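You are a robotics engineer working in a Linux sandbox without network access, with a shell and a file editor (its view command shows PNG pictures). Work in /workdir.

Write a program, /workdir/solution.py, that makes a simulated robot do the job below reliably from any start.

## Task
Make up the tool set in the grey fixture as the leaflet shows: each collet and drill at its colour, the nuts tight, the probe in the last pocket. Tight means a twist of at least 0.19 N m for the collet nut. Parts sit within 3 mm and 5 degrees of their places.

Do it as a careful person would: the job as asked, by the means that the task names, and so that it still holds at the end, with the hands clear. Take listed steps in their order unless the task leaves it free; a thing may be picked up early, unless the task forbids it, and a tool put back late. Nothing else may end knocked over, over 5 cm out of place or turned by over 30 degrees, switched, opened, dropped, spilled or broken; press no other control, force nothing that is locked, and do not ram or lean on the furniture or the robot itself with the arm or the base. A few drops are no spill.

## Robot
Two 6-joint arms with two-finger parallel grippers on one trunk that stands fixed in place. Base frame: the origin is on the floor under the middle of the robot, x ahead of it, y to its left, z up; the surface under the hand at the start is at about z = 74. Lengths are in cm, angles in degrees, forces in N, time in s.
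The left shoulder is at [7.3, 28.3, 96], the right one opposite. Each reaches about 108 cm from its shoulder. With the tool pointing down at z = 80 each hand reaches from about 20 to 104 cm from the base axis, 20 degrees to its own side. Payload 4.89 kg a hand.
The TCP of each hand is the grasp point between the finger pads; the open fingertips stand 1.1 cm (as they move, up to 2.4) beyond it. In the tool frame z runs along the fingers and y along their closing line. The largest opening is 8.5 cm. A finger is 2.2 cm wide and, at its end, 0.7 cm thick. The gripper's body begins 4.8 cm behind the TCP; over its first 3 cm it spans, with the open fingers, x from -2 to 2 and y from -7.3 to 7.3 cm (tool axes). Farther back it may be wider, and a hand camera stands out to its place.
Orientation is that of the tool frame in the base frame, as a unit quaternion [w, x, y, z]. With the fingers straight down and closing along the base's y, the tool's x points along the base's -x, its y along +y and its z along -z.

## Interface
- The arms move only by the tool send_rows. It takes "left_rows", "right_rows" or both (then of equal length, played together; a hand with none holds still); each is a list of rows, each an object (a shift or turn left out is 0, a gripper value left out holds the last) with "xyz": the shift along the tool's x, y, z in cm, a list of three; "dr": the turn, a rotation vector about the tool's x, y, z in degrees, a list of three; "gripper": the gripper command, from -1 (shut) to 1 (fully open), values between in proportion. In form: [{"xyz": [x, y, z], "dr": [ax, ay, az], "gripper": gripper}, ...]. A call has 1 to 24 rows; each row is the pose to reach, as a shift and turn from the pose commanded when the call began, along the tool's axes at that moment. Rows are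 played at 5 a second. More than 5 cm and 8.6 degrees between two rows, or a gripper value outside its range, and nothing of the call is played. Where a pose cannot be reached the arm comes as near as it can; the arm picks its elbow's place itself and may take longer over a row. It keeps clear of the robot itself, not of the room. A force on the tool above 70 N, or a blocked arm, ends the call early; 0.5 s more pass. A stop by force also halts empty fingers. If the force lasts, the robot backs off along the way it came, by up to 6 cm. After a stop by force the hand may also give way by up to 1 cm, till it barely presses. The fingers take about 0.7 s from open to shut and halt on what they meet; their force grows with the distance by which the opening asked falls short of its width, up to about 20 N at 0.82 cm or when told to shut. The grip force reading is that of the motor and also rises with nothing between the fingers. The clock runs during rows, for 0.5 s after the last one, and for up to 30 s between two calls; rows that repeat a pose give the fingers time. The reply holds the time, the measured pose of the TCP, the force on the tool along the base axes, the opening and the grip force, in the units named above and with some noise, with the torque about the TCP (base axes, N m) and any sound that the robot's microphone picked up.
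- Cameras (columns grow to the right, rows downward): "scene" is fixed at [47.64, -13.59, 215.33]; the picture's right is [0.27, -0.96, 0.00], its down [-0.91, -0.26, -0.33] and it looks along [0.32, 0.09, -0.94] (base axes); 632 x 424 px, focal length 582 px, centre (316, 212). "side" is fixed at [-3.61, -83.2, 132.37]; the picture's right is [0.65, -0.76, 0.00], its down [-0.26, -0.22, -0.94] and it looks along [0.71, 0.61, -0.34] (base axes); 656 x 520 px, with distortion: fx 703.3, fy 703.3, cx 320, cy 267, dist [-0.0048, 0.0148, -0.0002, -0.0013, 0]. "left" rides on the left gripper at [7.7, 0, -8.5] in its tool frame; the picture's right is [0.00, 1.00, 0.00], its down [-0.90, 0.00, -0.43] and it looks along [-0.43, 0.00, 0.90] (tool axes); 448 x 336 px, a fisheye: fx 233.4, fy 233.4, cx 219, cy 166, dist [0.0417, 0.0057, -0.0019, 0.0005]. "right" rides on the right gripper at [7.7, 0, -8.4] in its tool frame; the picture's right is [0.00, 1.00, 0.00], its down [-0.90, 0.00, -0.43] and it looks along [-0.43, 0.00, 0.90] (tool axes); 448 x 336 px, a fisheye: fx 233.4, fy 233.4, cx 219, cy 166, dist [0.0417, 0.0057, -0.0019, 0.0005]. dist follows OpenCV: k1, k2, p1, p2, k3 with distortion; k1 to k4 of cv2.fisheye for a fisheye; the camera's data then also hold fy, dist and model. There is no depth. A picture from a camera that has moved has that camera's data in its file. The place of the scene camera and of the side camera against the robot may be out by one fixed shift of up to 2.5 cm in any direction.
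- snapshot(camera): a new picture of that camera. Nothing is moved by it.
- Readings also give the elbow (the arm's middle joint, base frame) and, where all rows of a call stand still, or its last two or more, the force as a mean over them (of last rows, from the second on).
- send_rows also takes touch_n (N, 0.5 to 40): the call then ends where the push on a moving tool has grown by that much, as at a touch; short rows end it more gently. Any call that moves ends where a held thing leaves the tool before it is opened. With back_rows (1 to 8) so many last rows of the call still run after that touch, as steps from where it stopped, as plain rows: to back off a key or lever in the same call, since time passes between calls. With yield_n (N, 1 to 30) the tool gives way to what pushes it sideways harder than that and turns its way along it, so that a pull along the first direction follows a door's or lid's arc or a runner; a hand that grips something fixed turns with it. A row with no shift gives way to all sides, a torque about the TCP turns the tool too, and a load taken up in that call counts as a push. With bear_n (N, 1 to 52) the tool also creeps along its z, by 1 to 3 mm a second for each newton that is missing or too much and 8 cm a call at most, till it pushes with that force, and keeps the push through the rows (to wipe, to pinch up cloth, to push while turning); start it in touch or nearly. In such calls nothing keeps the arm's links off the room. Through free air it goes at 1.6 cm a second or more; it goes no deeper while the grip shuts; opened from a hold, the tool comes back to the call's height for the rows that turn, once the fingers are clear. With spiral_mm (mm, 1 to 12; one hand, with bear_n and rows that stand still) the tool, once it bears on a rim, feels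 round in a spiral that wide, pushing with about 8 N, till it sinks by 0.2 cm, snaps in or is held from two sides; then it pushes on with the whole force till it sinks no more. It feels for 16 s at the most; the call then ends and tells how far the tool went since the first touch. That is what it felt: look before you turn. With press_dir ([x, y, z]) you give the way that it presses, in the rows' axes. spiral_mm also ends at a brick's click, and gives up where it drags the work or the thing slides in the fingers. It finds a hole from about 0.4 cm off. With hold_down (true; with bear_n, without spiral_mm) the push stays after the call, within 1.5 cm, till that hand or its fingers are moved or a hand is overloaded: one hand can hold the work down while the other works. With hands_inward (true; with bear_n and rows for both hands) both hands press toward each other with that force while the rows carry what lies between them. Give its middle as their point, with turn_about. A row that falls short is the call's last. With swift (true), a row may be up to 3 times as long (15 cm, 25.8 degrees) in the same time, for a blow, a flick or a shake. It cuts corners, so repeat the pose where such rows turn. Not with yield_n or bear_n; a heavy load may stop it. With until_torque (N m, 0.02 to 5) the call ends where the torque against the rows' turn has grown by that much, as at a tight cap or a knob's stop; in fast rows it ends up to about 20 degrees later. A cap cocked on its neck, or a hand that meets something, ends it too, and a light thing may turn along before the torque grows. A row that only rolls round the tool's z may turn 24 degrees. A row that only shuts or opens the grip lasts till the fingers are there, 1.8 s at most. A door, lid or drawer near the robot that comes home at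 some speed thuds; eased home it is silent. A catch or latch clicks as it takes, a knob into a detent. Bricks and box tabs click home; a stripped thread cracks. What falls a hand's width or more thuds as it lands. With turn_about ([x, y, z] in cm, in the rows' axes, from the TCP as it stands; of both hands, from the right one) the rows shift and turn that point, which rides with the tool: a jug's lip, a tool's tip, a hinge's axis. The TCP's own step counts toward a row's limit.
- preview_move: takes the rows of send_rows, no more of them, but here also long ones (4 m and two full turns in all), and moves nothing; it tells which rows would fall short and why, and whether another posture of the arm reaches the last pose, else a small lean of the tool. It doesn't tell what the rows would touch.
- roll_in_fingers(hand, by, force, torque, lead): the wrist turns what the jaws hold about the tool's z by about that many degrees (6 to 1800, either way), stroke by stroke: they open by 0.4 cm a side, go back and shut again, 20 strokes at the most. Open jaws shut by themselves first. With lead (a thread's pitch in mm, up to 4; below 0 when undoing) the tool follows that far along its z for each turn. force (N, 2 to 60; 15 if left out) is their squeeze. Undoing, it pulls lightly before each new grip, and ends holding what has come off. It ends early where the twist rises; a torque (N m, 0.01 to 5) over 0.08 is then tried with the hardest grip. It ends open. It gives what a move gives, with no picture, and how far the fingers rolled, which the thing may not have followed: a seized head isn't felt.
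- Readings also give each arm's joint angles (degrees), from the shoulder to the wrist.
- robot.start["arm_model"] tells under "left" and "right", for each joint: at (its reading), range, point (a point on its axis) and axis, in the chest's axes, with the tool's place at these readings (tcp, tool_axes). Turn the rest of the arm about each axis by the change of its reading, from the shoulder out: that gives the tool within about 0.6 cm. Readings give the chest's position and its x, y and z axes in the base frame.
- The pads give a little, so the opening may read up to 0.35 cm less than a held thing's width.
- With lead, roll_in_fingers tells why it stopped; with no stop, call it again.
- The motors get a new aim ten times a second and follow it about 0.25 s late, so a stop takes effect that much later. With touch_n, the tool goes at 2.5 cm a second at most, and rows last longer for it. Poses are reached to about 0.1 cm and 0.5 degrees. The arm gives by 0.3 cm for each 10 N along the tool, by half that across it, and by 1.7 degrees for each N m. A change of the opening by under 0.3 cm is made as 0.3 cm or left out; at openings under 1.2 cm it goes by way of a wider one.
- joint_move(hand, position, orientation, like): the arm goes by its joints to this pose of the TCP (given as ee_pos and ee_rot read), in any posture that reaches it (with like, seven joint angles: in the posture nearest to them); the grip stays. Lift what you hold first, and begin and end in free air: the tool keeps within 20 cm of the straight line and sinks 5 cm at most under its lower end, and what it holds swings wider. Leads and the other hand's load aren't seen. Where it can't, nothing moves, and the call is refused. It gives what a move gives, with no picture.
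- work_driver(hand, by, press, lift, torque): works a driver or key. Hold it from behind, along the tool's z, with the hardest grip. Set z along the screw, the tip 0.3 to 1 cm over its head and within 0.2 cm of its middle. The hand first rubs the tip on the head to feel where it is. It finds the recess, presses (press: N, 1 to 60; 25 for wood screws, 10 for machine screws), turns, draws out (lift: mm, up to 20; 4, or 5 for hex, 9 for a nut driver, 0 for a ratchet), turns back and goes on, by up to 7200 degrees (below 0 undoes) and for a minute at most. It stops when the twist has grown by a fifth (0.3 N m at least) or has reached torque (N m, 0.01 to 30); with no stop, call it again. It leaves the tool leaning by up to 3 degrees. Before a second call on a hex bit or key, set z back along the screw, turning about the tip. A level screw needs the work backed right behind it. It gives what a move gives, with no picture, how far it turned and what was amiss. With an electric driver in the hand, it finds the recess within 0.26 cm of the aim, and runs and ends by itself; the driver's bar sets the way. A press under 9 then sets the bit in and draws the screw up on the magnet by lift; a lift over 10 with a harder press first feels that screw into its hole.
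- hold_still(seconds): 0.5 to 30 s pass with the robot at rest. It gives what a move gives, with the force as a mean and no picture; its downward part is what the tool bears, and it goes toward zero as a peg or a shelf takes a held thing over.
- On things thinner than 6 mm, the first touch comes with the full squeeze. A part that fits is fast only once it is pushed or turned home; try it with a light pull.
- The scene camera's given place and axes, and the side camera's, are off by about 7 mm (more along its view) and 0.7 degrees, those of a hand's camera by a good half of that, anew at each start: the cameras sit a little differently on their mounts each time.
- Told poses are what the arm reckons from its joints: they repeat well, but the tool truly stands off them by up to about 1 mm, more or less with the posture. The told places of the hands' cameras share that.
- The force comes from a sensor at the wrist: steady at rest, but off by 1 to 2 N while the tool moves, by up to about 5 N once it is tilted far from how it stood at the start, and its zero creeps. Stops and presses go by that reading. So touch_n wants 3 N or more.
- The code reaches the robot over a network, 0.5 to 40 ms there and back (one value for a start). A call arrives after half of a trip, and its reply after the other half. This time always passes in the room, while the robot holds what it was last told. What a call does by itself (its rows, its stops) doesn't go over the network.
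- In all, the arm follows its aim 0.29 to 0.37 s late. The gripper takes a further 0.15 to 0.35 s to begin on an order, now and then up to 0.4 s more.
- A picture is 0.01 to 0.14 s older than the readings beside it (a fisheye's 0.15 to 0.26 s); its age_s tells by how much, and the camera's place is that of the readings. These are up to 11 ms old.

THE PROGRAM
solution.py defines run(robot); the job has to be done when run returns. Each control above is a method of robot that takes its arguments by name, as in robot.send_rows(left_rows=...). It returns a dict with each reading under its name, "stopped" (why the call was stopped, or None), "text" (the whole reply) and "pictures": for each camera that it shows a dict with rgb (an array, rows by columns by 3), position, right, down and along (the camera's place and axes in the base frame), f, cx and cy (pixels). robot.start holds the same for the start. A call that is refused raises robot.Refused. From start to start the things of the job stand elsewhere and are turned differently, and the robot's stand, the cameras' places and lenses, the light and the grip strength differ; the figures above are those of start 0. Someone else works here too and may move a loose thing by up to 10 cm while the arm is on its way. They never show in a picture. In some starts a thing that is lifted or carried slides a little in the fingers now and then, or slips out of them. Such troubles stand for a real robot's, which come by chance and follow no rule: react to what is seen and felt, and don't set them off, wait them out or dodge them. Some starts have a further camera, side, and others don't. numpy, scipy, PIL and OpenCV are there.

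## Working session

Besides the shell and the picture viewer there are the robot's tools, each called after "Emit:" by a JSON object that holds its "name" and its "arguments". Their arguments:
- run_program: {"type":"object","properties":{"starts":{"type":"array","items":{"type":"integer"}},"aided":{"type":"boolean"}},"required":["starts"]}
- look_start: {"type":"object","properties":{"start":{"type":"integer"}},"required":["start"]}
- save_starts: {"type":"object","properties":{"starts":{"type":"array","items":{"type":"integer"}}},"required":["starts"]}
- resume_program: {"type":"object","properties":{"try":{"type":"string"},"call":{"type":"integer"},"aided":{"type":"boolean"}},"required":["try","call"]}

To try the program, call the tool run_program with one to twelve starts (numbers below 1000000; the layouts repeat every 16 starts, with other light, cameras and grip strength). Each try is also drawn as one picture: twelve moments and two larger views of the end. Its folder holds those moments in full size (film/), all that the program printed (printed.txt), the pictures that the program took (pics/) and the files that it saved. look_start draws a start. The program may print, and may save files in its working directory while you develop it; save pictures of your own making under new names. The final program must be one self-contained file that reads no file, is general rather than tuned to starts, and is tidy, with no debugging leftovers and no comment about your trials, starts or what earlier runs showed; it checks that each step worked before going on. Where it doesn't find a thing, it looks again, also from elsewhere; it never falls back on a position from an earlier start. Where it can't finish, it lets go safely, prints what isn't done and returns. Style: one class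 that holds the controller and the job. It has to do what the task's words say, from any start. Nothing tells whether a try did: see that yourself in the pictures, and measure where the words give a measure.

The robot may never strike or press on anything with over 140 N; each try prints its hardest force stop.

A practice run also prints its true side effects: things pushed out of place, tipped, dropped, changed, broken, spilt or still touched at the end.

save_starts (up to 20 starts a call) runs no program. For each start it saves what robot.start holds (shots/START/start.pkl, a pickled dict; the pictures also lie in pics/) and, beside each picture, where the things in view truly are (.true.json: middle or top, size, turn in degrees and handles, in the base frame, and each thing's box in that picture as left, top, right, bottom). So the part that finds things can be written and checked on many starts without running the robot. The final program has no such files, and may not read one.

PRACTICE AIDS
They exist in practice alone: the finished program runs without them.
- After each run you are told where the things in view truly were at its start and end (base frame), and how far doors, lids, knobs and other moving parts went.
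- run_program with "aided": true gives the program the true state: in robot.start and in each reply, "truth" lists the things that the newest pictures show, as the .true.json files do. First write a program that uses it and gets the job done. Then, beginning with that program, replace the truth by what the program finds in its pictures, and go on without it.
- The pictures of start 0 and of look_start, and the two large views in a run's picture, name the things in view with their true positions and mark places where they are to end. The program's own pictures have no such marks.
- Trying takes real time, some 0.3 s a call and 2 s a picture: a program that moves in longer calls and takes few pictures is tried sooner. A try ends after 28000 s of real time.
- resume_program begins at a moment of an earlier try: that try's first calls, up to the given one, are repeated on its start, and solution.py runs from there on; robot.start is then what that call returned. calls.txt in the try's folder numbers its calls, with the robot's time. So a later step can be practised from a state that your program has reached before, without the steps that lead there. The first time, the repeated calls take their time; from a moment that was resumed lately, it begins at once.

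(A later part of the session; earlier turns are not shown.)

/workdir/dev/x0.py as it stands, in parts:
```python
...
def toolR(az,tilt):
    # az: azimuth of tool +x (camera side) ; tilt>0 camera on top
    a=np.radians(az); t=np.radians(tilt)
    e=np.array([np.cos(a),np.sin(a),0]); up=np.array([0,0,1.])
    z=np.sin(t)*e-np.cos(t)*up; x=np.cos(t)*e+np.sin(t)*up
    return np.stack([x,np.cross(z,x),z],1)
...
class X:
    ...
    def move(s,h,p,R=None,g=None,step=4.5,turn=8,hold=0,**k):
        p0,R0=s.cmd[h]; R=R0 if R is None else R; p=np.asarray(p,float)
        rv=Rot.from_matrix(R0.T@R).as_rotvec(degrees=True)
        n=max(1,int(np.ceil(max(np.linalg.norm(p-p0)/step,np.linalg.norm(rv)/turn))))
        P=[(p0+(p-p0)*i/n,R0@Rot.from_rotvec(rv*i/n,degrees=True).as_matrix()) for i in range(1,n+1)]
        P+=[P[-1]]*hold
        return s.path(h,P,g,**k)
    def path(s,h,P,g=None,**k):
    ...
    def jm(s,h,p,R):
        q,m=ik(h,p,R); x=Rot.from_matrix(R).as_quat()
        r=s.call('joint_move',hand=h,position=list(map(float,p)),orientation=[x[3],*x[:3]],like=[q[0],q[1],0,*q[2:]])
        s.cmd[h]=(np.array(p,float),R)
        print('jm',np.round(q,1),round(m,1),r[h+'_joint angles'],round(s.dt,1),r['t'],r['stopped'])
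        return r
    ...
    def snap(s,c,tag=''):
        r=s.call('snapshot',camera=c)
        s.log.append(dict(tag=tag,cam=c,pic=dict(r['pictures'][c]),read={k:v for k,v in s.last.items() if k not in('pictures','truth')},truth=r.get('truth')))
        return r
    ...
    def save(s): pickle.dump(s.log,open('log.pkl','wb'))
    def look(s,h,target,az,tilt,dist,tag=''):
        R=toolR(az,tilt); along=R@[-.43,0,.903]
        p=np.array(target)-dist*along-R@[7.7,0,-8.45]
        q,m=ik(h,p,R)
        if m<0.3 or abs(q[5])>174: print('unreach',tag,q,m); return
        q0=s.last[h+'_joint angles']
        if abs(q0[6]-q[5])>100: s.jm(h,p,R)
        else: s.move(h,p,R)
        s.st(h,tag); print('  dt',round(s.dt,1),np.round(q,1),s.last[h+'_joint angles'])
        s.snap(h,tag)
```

Emit:
{"name": "run_program", "arguments": {"starts": [0,5,13]}}

```text
start 0: the program ran to its end; ended at 116 s after 97 calls; force stops 0; side effects: none; picture: runs/004_start0/film.png
truly, at the start (base frame, cm): collet holder middle [106.5, 30.6, 76.2], turned 78.0 degrees; red-topped collet middle [77.4, 5.5, 76.2], turned -90.0 degrees; red-banded drill middle [77.5, -13.3, 79.0], turned -92.0 degrees; collet holder middle [94.4, 23.9, 76.3], turned -75.0 degrees; blue-topped collet middle [81.7, 19.1, 75.7], turned -152.0 degrees; blue-banded drill middle [77.0, -23.3, 79.2], turned -92.0 degrees; collet holder middle [87.5, 41.2, 76.2], turned -91.0 degrees; green-topped collet middle [72.5, -1.9, 75.1], turned -97.0 degrees; green-banded drill middle [77.7, -8.3, 79.5], turned -92.0 degrees; collet holder middle [88.2, -27.1, 76.2], turned -1.0 degrees; yellow-topped collet middle [83.4, 4.8, 75.7], turned 6.0 degrees; yellow-banded drill middle [77.3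, -18.3, 79.7], turned -92.0 degrees; setting probe middle [103.5, -37.5, 76.1], turned 57.0 degrees; collet nut middle [68.1, 13.6, 75.1], turned 124.0 degrees; collet nut middle [68.0, 3.1, 75.1], turned -85.0 degrees; collet nut middle [70.0, -9.2, 75.1], turned -86.0 degrees
truly, at the end (base frame, cm): collet holder middle [106.5, 30.6, 76.2], turned 78.0 degrees; red-topped collet middle [77.4, 5.5, 76.2], turned -90.0 degrees; red-banded drill middle [77.5, -13.3, 79.0], turned -92.0 degrees; collet holder middle [94.4, 23.9, 76.3], turned -75.0 degrees; blue-topped collet middle [81.7, 19.1, 75.7], turned -152.0 degrees; blue-banded drill middle [77.0, -23.3, 79.2], turned -92.0 degrees; collet holder middle [87.5, 41.2, 76.2], turned -91.0 degrees; green-topped collet middle [72.5, -1.9, 75.1], turned -97.0 degrees; green-banded drill middle [77.7, -8.3, 79.5], turned -92.0 degrees; collet holder middle [88.2, -27.1, 76.2], turned -1.0 degrees; yellow-topped collet middle [83.4, 4.8, 75.7], turned 6.0 degrees; yellow-banded drill middle [77.3, -18.3, 79.7], turned -92.0 degrees; setting probe middle [103.5, -37.5, 76.1], turned 57.0 degrees; collet nut middle [68.1, 13.6, 75.1], turned 124.0 degrees; collet nut middle [68.0, 3.1, 75.1], turned -85.0 degrees; collet nut middle [70.0, -9.2, 75.1], turned -86.0 degrees

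start 5: the program ran to its end; ended at 121 s after 101 calls; force stops 0; side effects: none; picture: runs/004_start5/film.png
truly, at the start (base frame, cm): collet holder middle [64.8, 28.9, 76.2], turned -73.0 degrees; red-topped collet middle [82.0, 13.0, 75.7], turned 36.0 degrees; red-banded drill middle [78.1, -9.1, 79.0], turned -91.0 degrees; collet holder middle [84.8, 42.6, 76.2], turned -20.0 degrees; blue-topped collet middle [83.8, 27.6, 75.7], turned -83.0 degrees; blue-banded drill middle [77.8, -19.1, 79.2], turned -91.0 degrees; collet holder middle [68.7, 44.6, 76.2], turned 148.0 degrees; green-topped collet middle [77.2, 1.5, 75.1], turned -7.0 degrees; green-banded drill middle [78.2, -4.1, 79.5], turned -91.0 degrees; collet holder middle [75.7, -44.8, 76.2], turned -177.0 degrees; yellow-topped collet middle [71.7, 22.8, 75.7], turned -3.0 degrees; yellow-banded drill middle [78.0, -14.1, 79.7], turned -91.0 degrees; setting probe middle [103.7, -32.7, 76.1], turned 52.0 degrees; collet nut middle [70.1, 12.3, 75.1], turned -112.0 degrees; collet nut middle [66.4, 4.5, 75.1], turned -39.0 degrees; collet nut middle [66.7, -3.0, 75.1], turned -70.0 degrees
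truly, at the end (base frame, cm): collet holder middle [64.8, 28.9, 76.2], turned -73.0 degrees; red-topped collet middle [82.0, 13.0, 75.7], turned 36.0 degrees; red-banded drill middle [78.1, -9.1, 79.0], turned -91.0 degrees; collet holder middle [84.8, 42.6, 76.2], turned -20.0 degrees; blue-topped collet middle [83.8, 27.6, 75.7], turned -83.0 degrees; blue-banded drill middle [77.8, -19.1, 79.2], turned -91.0 degrees; collet holder middle [68.7, 44.6, 76.2], turned 148.0 degrees; green-topped collet middle [77.2, 1.5, 75.1], turned -7.0 degrees; green-banded drill middle [78.2, -4.1, 79.5], turned -91.0 degrees; collet holder middle [75.7, -44.8, 76.2], turned -177.0 degrees; yellow-topped collet middle [71.7, 22.8, 75.7], turned -3.0 degrees; yellow-banded drill middle [78.0, -14.1, 79.7], turned -91.0 degrees; setting probe middle [103.7, -32.7, 76.1], turned 52.0 degrees; collet nut middle [70.1, 12.3, 75.1], turned -112.0 degrees; collet nut middle [66.4, 4.5, 75.1], turned -39.0 degrees; collet nut middle [66.7, -3.0, 75.1], turned -70.0 degrees

start 13: the program ran to its end; ended at 117 s after 99 calls; force stops 0; side effects: none; picture: runs/004_start13/film.png
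truly, at the start (base frame, cm): collet holder middle [67.1, 38.4, 76.2], turned -69.0 degrees; red-topped collet middle [77.2, 18.5, 76.2], turned -89.0 degrees; red-banded drill middle [76.6, -4.8, 79.0], turned -97.0 degrees; collet holder middle [101.6, 23.6, 76.0], turned 81.0 degrees; blue-topped collet middle [70.7, 29.7, 75.7], turned -110.0 degrees; blue-banded drill middle [75.4, -14.7, 79.2], turned -97.0 degrees; collet holder middle [96.5, 45.1, 76.2], turned 105.0 degrees; green-topped collet middle [77.3, 13.5, 76.2], turned -89.0 degrees; green-banded drill middle [77.1, 0.2, 79.5], turned -97.0 degrees; collet holder middle [82.6, -37.9, 76.2], turned -127.0 degrees; yellow-topped collet middle [82.5, 19.4, 75.7], turned -3.0 degrees; yellow-banded drill middle [76.0, -9.7, 79.7], turned -97.0 degrees; setting probe middle [99.8, -27.9, 76.1], turned -117.0 degrees; collet nut middle [67.0, 23.0, 75.1], turned 80.0 degrees; collet nut middle [68.7, 13.8, 75.1], turned 67.0 degrees; collet nut middle [68.1, -1.2, 75.1], turned -56.0 degrees
truly, at the end (base frame, cm): collet holder middle [67.1, 38.4, 76.2], turned -69.0 degrees; red-topped collet middle [77.2, 18.5, 76.2], turned -89.0 degrees; red-banded drill middle [76.6, -4.8, 79.0], turned -97.0 degrees; collet holder middle [101.6, 23.6, 76.0], turned 81.0 degrees; blue-topped collet middle [70.7, 29.7, 75.7], turned -110.0 degrees; blue-banded drill middle [75.4, -14.7, 79.2], turned -97.0 degrees; collet holder middle [96.5, 45.1, 76.2], turned 105.0 degrees; green-topped collet middle [77.3, 13.5, 76.2], turned -89.0 degrees; green-banded drill middle [77.1, 0.2, 79.5], turned -97.0 degrees; collet holder middle [82.6, -37.9, 76.2], turned -127.0 degrees; yellow-topped collet middle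 [82.5, 19.4, 75.7], turned -3.0 degrees; yellow-banded drill middle [76.0, -9.7, 79.7], turned -97.0 degrees; setting probe middle [99.8, -27.9, 76.1], turned -117.0 degrees; collet nut middle [67.0, 23.0, 75.1], turned 80.0 degrees; collet nut middle [68.7, 13.8, 75.1], turned 67.0 degrees; collet nut middle [68.1, -1.2, 75.1], turned -56.0 degrees
```

```bash
cd /workdir; grep -c unreach runs/004_start*/out.txt; head -1 runs/004_start0/out.txt; cat > dev/cam.py <<'E'
import numpy as np,cv2,pickle
from scipy.spatial.transform import Rotation as Rot
def pose(read,h):
    q=read[h+'_ee_rot']; return np.array(read[h+'_ee_pos']),Rot.from_quat([*q[1:],q[0]]).as_matrix()
def campose(p): 
    return np.array(p['position']),Rot.from_matrix(np.stack([p['right'],p['down'],p['along']],1)).as_matrix()
def proj(p,P,c=None,R=None):
    if c is None: c,R=campose(p)
    Q=(P-c)@R
    if p.get('model')=='fisheye':
        r=np.hypot(Q[...,0],Q[...,1])+1e-9; t=np.arctan2(r,Q[...,2]); k=p['dist']; t2=t*t
        s=t*(1+t2*(k[0]+t2*(k[1]+t2*(k[2]+t2*k[3]))))/r
    else: s=1/Q[...,2]
    return np.stack([p['cx']+p['f']*s*Q[...,0],p['cy']+p['f']*s*Q[...,1]],-1)
def plane(p,o,a,b,ra,rb,s,c=None,R=None,grid=True):
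    A,B=np.meshgrid(np.arange(*ra,1/s),np.arange(*rb,1/s))
    uv=proj(p,np.array(o)+A[...,None]*a+B[...,None]*b,c,R).astype('f4')
    im=cv2.remap(p['rgb'],uv[...,0],uv[...,1],cv2.INTER_CUBIC)
    if grid:
        for x in range(int(np.ceil(ra[0])),int(ra[1])+1):
            for y in range(int(np.ceil(rb[0])),int(rb[1])+1):
                cv2.circle(im,(int(round((x-ra[0])*s)),int(round((y-rb[0])*s))),2 if x%5==0 or y%5==0 else 1,(255,0,255) if x==0 or y==0 else (0,255,255),-1)
    return im
E
cat > /tmp/z.py <<'E'
import sys; sys.path.insert(0,'dev')
from cam import *
L=pickle.load(open('runs/004_start0/log.pkl','rb'))
G=[l for l in L if l['tag']=='grip']; ims=[]
for i,l in enumerate(G):
    p,R=pose(l['read'],'left')
    im=plane(l['pic'],p,R[:,1] if i<4 else R[:,0],R[:,2],(-9,9) if i<4 else (-6,12),(-20,4),26)
    ims.append(((im/255.)**.5*255).astype('u1'))
cv2.imwrite('v/a.png',np.vstack([np.hstack(ims[k:k+3]) for k in (0,3)])[...,::-1])
for l in L[:3]+L[-12:-9]:
    p,R=pose(l['read'],l['cam']); c,C=campose(l['pic']); print(np.round(R.T@(c-p),3),np.round(Rot.from_matrix(R.T@C).as_rotvec(degrees=True),2),l['read'][l['cam']+'_ee_rot'],l['read'][l['cam']+'_grip_width'])
E
python3 /tmp/z.py
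```

```text
runs/004_start0/out.txt:3
runs/004_start13/out.txt:2
runs/004_start5/out.txt:1
[90.8  0.4 81.5]
[ 7.637  0.017 -8.434] [-20.06 -19.91  88.45] [0.086, -0.001, 0.996, 0.0] 8.53
[ 7.671  0.053 -8.415] [-19.96 -19.88  88.38] [0.209, 0.252, 0.944, -0.054] 8.53
[ 7.700e+00  7.000e-03 -8.436e+00] [-19.97 -19.81  88.44] [0.072, 0.572, 0.815, -0.052] 8.53
[ 7.651 -0.036 -8.461] [-19.88 -19.87  88.31] [-0.171, 0.814, 0.469, 0.297] 8.53
[ 7.699 -0.018 -8.433] [-20.06 -19.82  88.32] [-0.087, 0.002, 0.996, 0.0] 8.53
[ 7.689 -0.018 -8.435] [-20.06 -19.82  88.32] [-0.087, 0.002, 0.996, 0.0] 6.04
```

View /workdir/v/a.png

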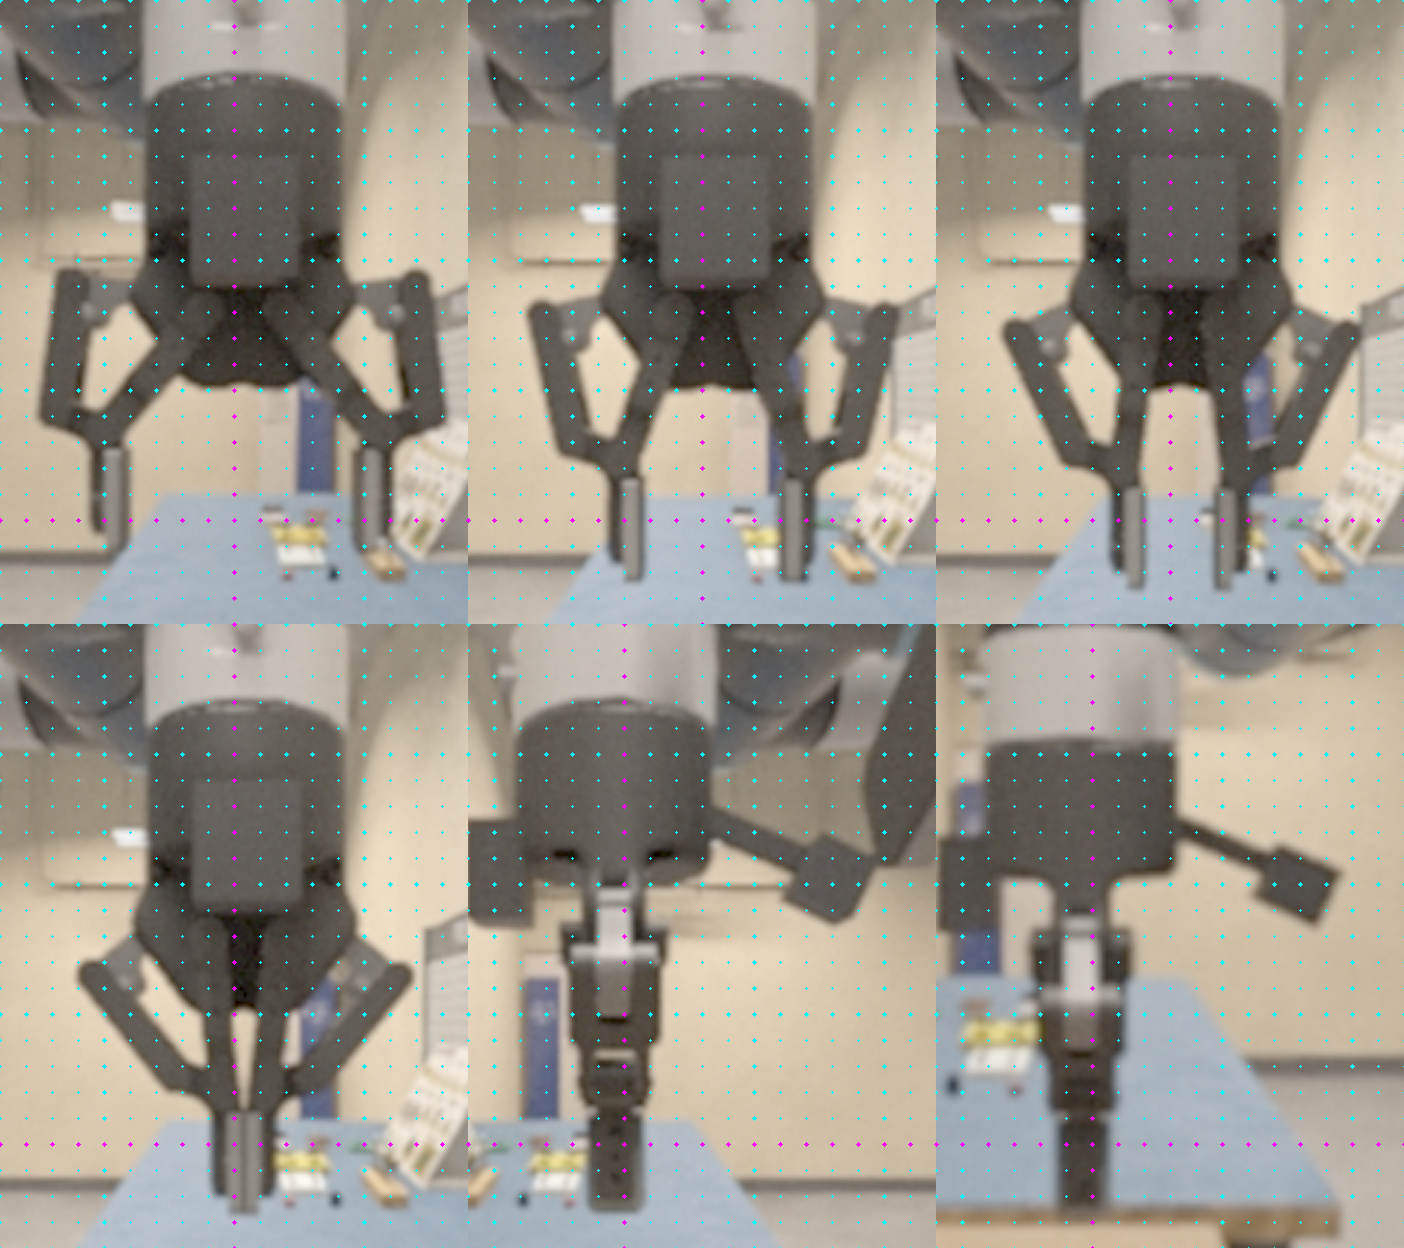

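```bash
cd /workdir; cat > /tmp/z.py <<'E'
import sys; sys.path.insert(0,'dev')
from cam import *
L=pickle.load(open('runs/004_start0/log.pkl','rb'))
G=[l for l in L if l['tag']=='fix' and l['cam']=='left']
ims=[plane(G[i]['pic'],[90.8,.4,81.5],np.array([0,-1,0]),np.array([-1,0,0]),(-26,26),(-6,6),30) for i in (0,5,6)]
Fg=[l for l in L if l['tag']=='finger' and l['cam']=='left']
ims.append(np.hstack([cv2.resize(((l['pic']['rgb'][170:]/255.)**.6*255).astype('u1'),(780,289),interpolation=cv2.INTER_CUBIC) for l in (Fg[0],Fg[2])]))
cv2.imwrite('v/a.png',np.vstack(ims)[...,::-1])
E
python3 /tmp/z.py
```

```text
(no output)
```

View /workdir/v/a.png

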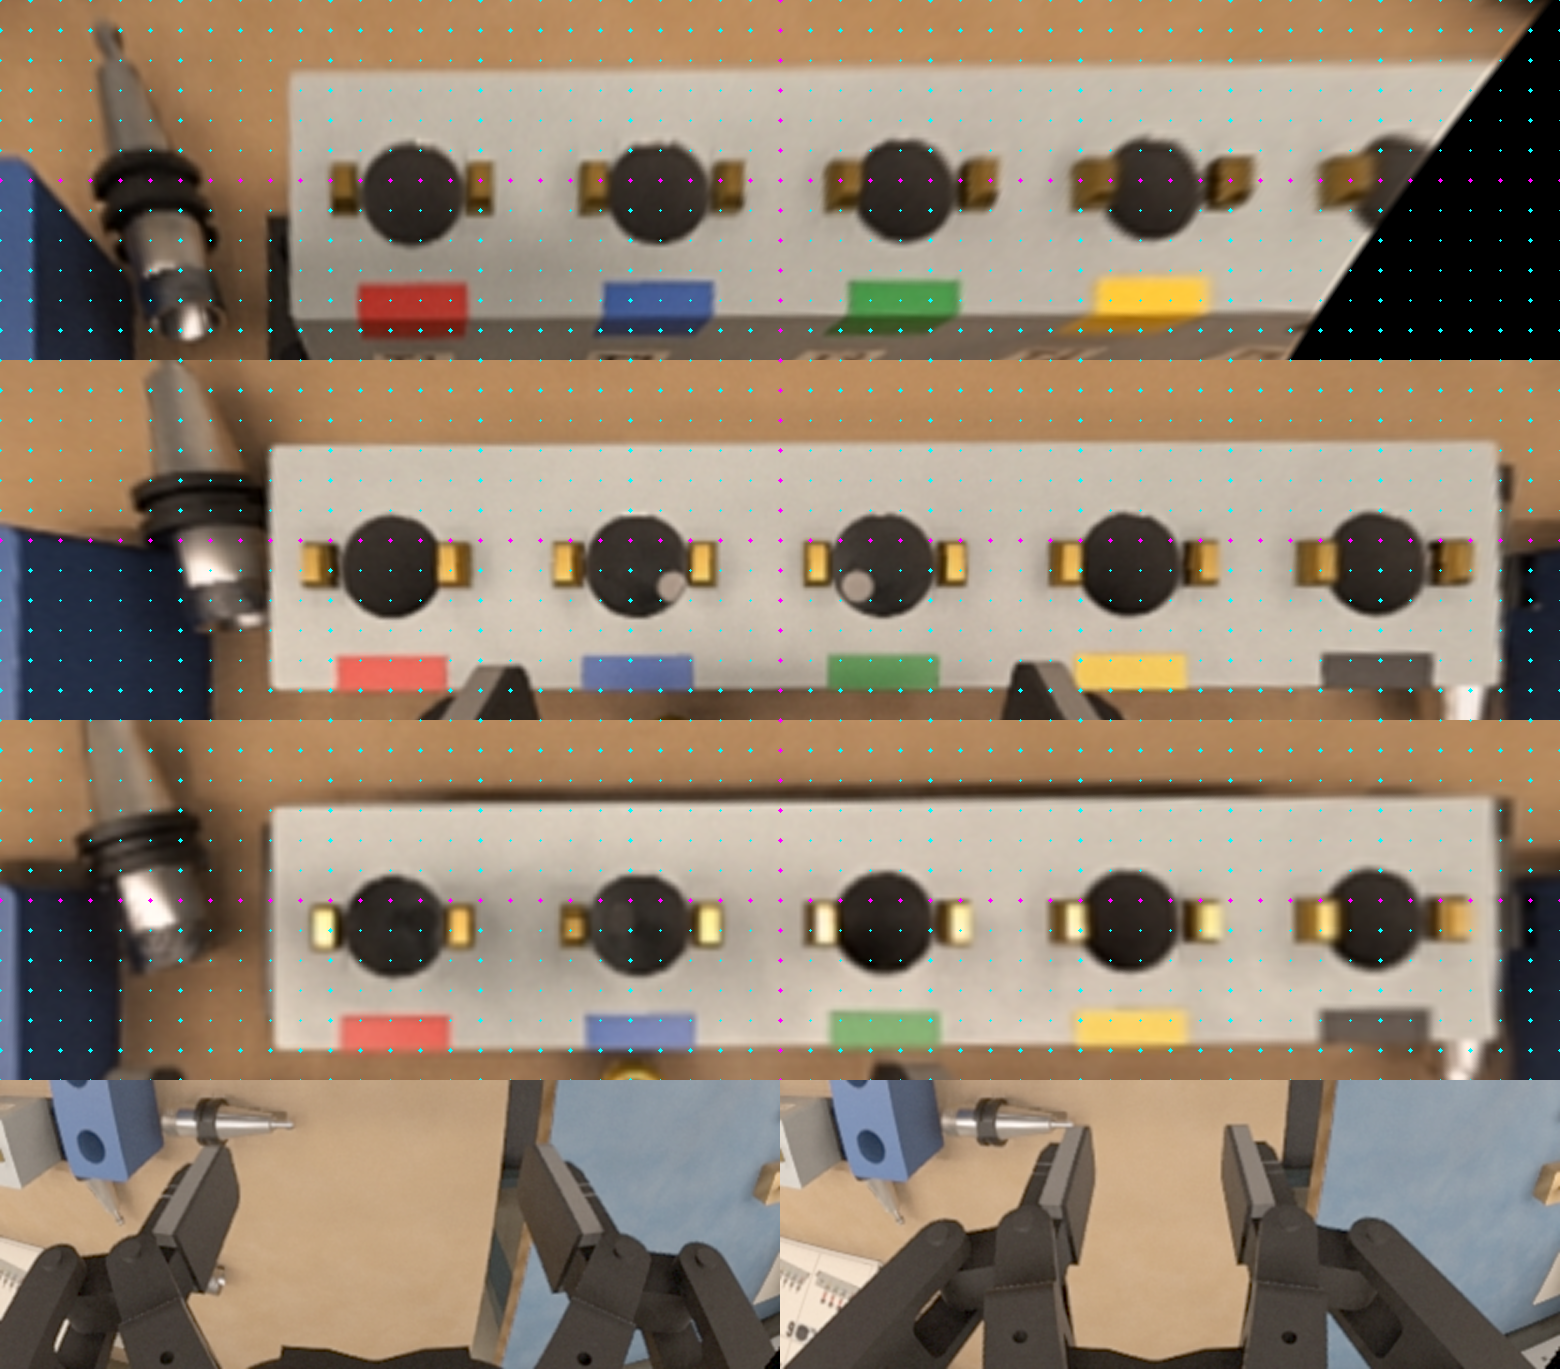

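```bash
cd /workdir; cat >> dev/cam.py <<'E'
from scipy.optimize import least_squares
def finger_mask(p,w):
    # tool-frame boxes projected with nominal mount
    C=np.array([[0,1,0],[-.9025,0,-.4308],[-.4308,0,.9025]]).T; c=np.array([7.68,0,-8.43])
    zp=-7.75+np.sqrt(5.75**2-(w/2-.57)**2)
    m=np.zeros(p['rgb'].shape[:2],'u1')
    for s in (1,-1):
        for quad,hx in (([(w/2,zp),(w/2,zp+4.45),(w/2+1.35,zp+4.45),(w/2+1.35,zp)],1.1),([(w/2,zp+.7),(w/2+3.2,zp),(7,-8),(0.7,-7.75)],1.95),([(0,-5),(4,-5),(4,-8),(0,-8)],2)):
            P=np.array([[x,s*y,z] for y,z in quad for x in(-hx,hx)])
            cv2.fillConvexPoly(m,cv2.convexHull(np.round(proj(p,P,c,C)).astype('i4')),1)
    return cv2.dilate(m,cv2.getStructuringElement(cv2.MORPH_ELLIPSE,(25,25)))
def samp(im,uv):
    sh=uv.shape[:-1]; uv=uv.reshape(-1,1,2).astype('f4') if uv.ndim==2 else uv.astype('f4')
    o=cv2.remap(im,uv,None,cv2.INTER_LINEAR,borderMode=cv2.BORDER_REPLICATE)
    return o.reshape(sh+im.shape[2:])
def corr(p,d):
    c,R=campose(p); return c+R@d[:3],R@Rot.from_rotvec(d[3:],degrees=True).as_matrix()
E
cat > dev/cal.py <<'E'
import sys; sys.path.insert(0,'dev')
from cam import *
def model(g):
    sp,r,hl,x0,x1=g; P=[];N=[]
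    a=np.radians(np.r_[-48:49:8,132:229:8])
    for j in range(-2,3):
        n=np.c_[np.cos(a),np.sin(a),0*a]; P.append(n*r+[0,j*sp,0]); N.append(n)
    t=np.linspace(-.95,.95,50)
    P.append(np.c_[0*t+x1,t*hl,0*t]); N.append(np.tile([-1,0,0],(50,1)))
    t=np.array([j*sp+d for j in(-1.5,-.5,.5,1.5) for d in np.linspace(-1.8,1.8,8)])
    P.append(np.c_[0*t+x0,t,0*t]); N.append(np.tile([1,0,0],(len(t),1)))
    t=np.linspace(-3.5,3.5,12)
    for s in(1,-1): P.append(np.c_[t,0*t+s*hl,0*t]); N.append(np.tile([0,-s,0],(12,1)))
    return np.vstack(P),np.vstack(N)
def world(f,P): return P@Rot.from_euler('z',f[3],degrees=True).as_matrix().T+f[:3]
def coarse(p,F):
    s=5; im=plane(p,F,np.array([0,-1,0]),np.array([-1,0,0]),(-32,32),(-12,12),s,grid=False).astype('f4').min(2)
    k=np.zeros((51,215),'f4'); k[5:46,5:210]=1
    for j in range(5): cv2.circle(k,(25+41*j,25),8,0,-1)
    r=cv2.matchTemplate(im,k,cv2.TM_CCOEFF_NORMED); y,x=np.unravel_index(r.argmax(),r.shape)
    return np.array([F[0]+12-(y+25)/s,F[1]+32-(x+107)/s,F[2],0]),r.max()
def calib(L,F,h,g,free=True,verbose=True):
    V=[l for l in L if l['tag']=='fix' and l['cam']==h]
    G=[cv2.GaussianBlur(l['pic']['rgb'].astype('f4').mean(2),(0,0),.6) for l in V]
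    M=[finger_mask(l['pic'],8.5) for l in V]
    f=np.median([coarse(l['pic'],F)[0] for l in V],0)
    x=np.r_[np.zeros(6),f,g]
    for rng in (12,8,5,3,2,2):
        P,N=model(x[10:]); obs=[]
        for l,gi,m in zip(V,G,M):
            c,R=corr(l['pic'],x[:6]); u=proj(l['pic'],world(x[6:10],P),c,R)
            T=np.cross(N,[0,0,1]); t=proj(l['pic'],world(x[6:10],P+.01*T),c,R)-u; n=t[:,::-1]*[1,-1]; n/=np.linalg.norm(n,axis=1)[:,None]
            n*=np.sign(((proj(l['pic'],world(x[6:10],P+.01*N),c,R)-u)*n).sum(1))[:,None]
            ts=np.arange(-rng-1,rng+1.01,.25); pr=samp(gi,u[:,None]+ts[None,:,None]*n[:,None])
            d=pr[:,6:]-pr[:,:-6]; tt=ts[3:-3]; k=d.argmax(1); i=np.arange(len(k)); dm=d[i,k]
            w=np.clip(d-.5*dm[:,None],0,None)*(abs(tt[None]-tt[k][:,None])<2); off=(w*tt).sum(1)/(w.sum(1)+1e-9)
            ok=(dm>15)&(k>0)&(k<len(tt)-1)&(u>6).all(1)&(u<[442,330]).all(1)&(samp(m,u)==0)&(np.linalg.norm(t,axis=1)>.05)
            obs.append((ok,u+off[:,None]*n,n))
        def res(y,sep=False):
            P,N=model(y[10:]); W=world(y[6:10],P); o=[]
            for l,(ok,q,n) in zip(V,obs):
                o.append(((proj(l['pic'],W[ok],*corr(l['pic'],y[:6]))-q[ok])*n[ok]).sum(1))
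            if sep: return o
            return np.r_[np.concatenate(o),y[:6]*.3,(y[10:]-g)*(.1 if free and rng<5 else 100)]
        x=least_squares(res,x,loss='cauchy',f_scale=max(.4,rng/4)).x
    o=res(x,True)
    if verbose: print(h,np.round(x[:6],2),np.round(x[6:10],2),np.round(x[10:],3),'res',np.round([np.median(abs(a)) for a in o],2))
    return x
if __name__=='__main__':
    np.set_printoptions(linewidth=250,suppress=True); out={}
    for s in (0,5,13):
        L=pickle.load(open(f'runs/004_start{s}/log.pkl','rb')); F=np.array(open(f'runs/004_start{s}/out.txt').readline().strip('[]\n').split(),float)
        for h in('left','right'): out[s,h]=calib(L,F,h,np.array([8.2,1.7,20.5,-4,4]))
    pickle.dump(out,open('dev/cal.pkl','wb'))
E
time python3 dev/cal.py
```

```text
left [0.12 0.01 0.24 0.27 0.08 0.38] [90.06 -3.16 81.47 -0.03] [ 8.115  1.703 20.266 -4.045  4.04 ] res [0.99 0.16 0.35 0.19 0.29 0.31 0.28 0.18 0.38 0.25 0.24 0.12 0.73]
right [ 0.35 -0.33  0.25 -0.51 -0.02 -0.43] [89.97 -2.84 81.56  0.11] [ 8.149  1.69  20.379 -4.066  4.069] res [0.3  0.29 0.14 0.51 0.84 0.43 0.19 0.32 0.34 0.15 0.47 0.36]
left [-0.28  0.15 -0.26 -0.03  0.18 -0.31] [90.01  1.81 81.46  0.02] [ 8.158  1.715 20.358 -4.063  4.051] res [0.97 0.19 0.26 0.36 0.64 0.46 0.46 0.26 0.49 0.18 0.13 0.23 0.21]
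right [ 0.18 -0.09 -0.51  0.04 -0.41 -0.08] [89.99  2.23 81.56  0.07] [ 8.144  1.706 20.323 -4.054  4.05 ] res [0.4  0.22 0.24 0.29 0.31 0.44 0.5  0.24 0.46 0.48 0.13 0.16 0.3  0.82]
left [-0.65  0.44 -0.71  0.58  0.43 -0.46] [90.06  6.77 81.56  0.34] [ 8.144  1.712 20.324 -4.036  4.046] res [0.53 0.36 1.2  0.7  0.3  0.25 0.28 0.32 0.18 0.65 1.55 0.42 0.51 0.15]
right [ 0.06 -0.3  -0.85 -0.57 -0.26  0.44] [89.99  7.48 81.62 -0.22] [ 8.313  1.749 20.746 -4.105  4.116] res [1.2  0.44 0.6  0.7  0.57 0.62 1.58 0.16 0.29 0.28 1.62 0.77]
real	0m16.246s
user	0m29.387s
sys	0m0.244s
```

```bash
cd /workdir; sed -i 's/        x=Rot.from_matrix(R).as_quat()//; s/        if abs(q0\[6\]-q\[5\])>100: s.jm(h,p,R)/        if abs(q0[6]-q[5])>100: s.jm(h,p,R)/; s/        s.st(h,tag); print(/        s.move(h,p,R,hold=1); s.st(h,tag); print(/' dev/x0.py; cat dev/x0.py > solution.py; cat >> solution.py <<'E'
def run(robot):
    import sys
    sys.stdout=open('out.txt','w')
    x=X(robot)
    p=robot.start['pictures']['scene']
    xs=np.arange(115,55,-.2); ys=np.arange(62,-66,-.2)
    Xg,Y=np.meshgrid(xs,ys,indexing='ij')
    P=np.stack([Xg,Y,np.full_like(Xg,81.5)],-1)-p['position']; d=P@p['along']
    o=cv2.remap(p['rgb'],(p['cx']+p['f']*(P@p['right'])/d).astype('f4'),(p['cy']+p['f']*(P@p['down'])/d).astype('f4'),cv2.INTER_CUBIC).astype('f4').min(2)
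    k=np.zeros((51,215),'f4'); k[5:46,5:210]=1
    for j in range(5): cv2.circle(k,(25+41*j,25),8,0,-1)
    r=cv2.matchTemplate(o,k,cv2.TM_CCOEFF_NORMED); y,xx=np.unravel_index(r.argmax(),r.shape)
    F=np.array([115-(y+25)/5,62-(xx+107)/5,81.5]); print(F); print(r.max())
    for h,s in(('left',1),('right',-1)):
        o='right' if s>0 else 'left'
        x.move(o,[50,-s*55,105])
        x.move(h,[70,s*30,108]); 
        yy=lambda d: s*max(s*F[1]+d,0)
        for dy,az,t,dist in [(8,170,-20,28),(10,110,-10,28),(12,70,20,28),(10,20,40,27),(10,20,25,27)]:
            x.look(h,[F[0],yy(dy),81.5],s*az,t,dist,'fix')
        for X_,dy in [(98,10),(98,28),(98,46),(76,46),(76,28),(76,9)]:
            x.look(h,[X_+F[0]-90,F[1]+s*dy,74],s*25,28 if X_<90 else 35,34,'survey')
        x.move(h,[60,s*50,108]); x.move(h,[50,s*55,105],toolR(180,0))
    x.snap('scene','scene')
    x.save()
E
```

```text
(no output)
```

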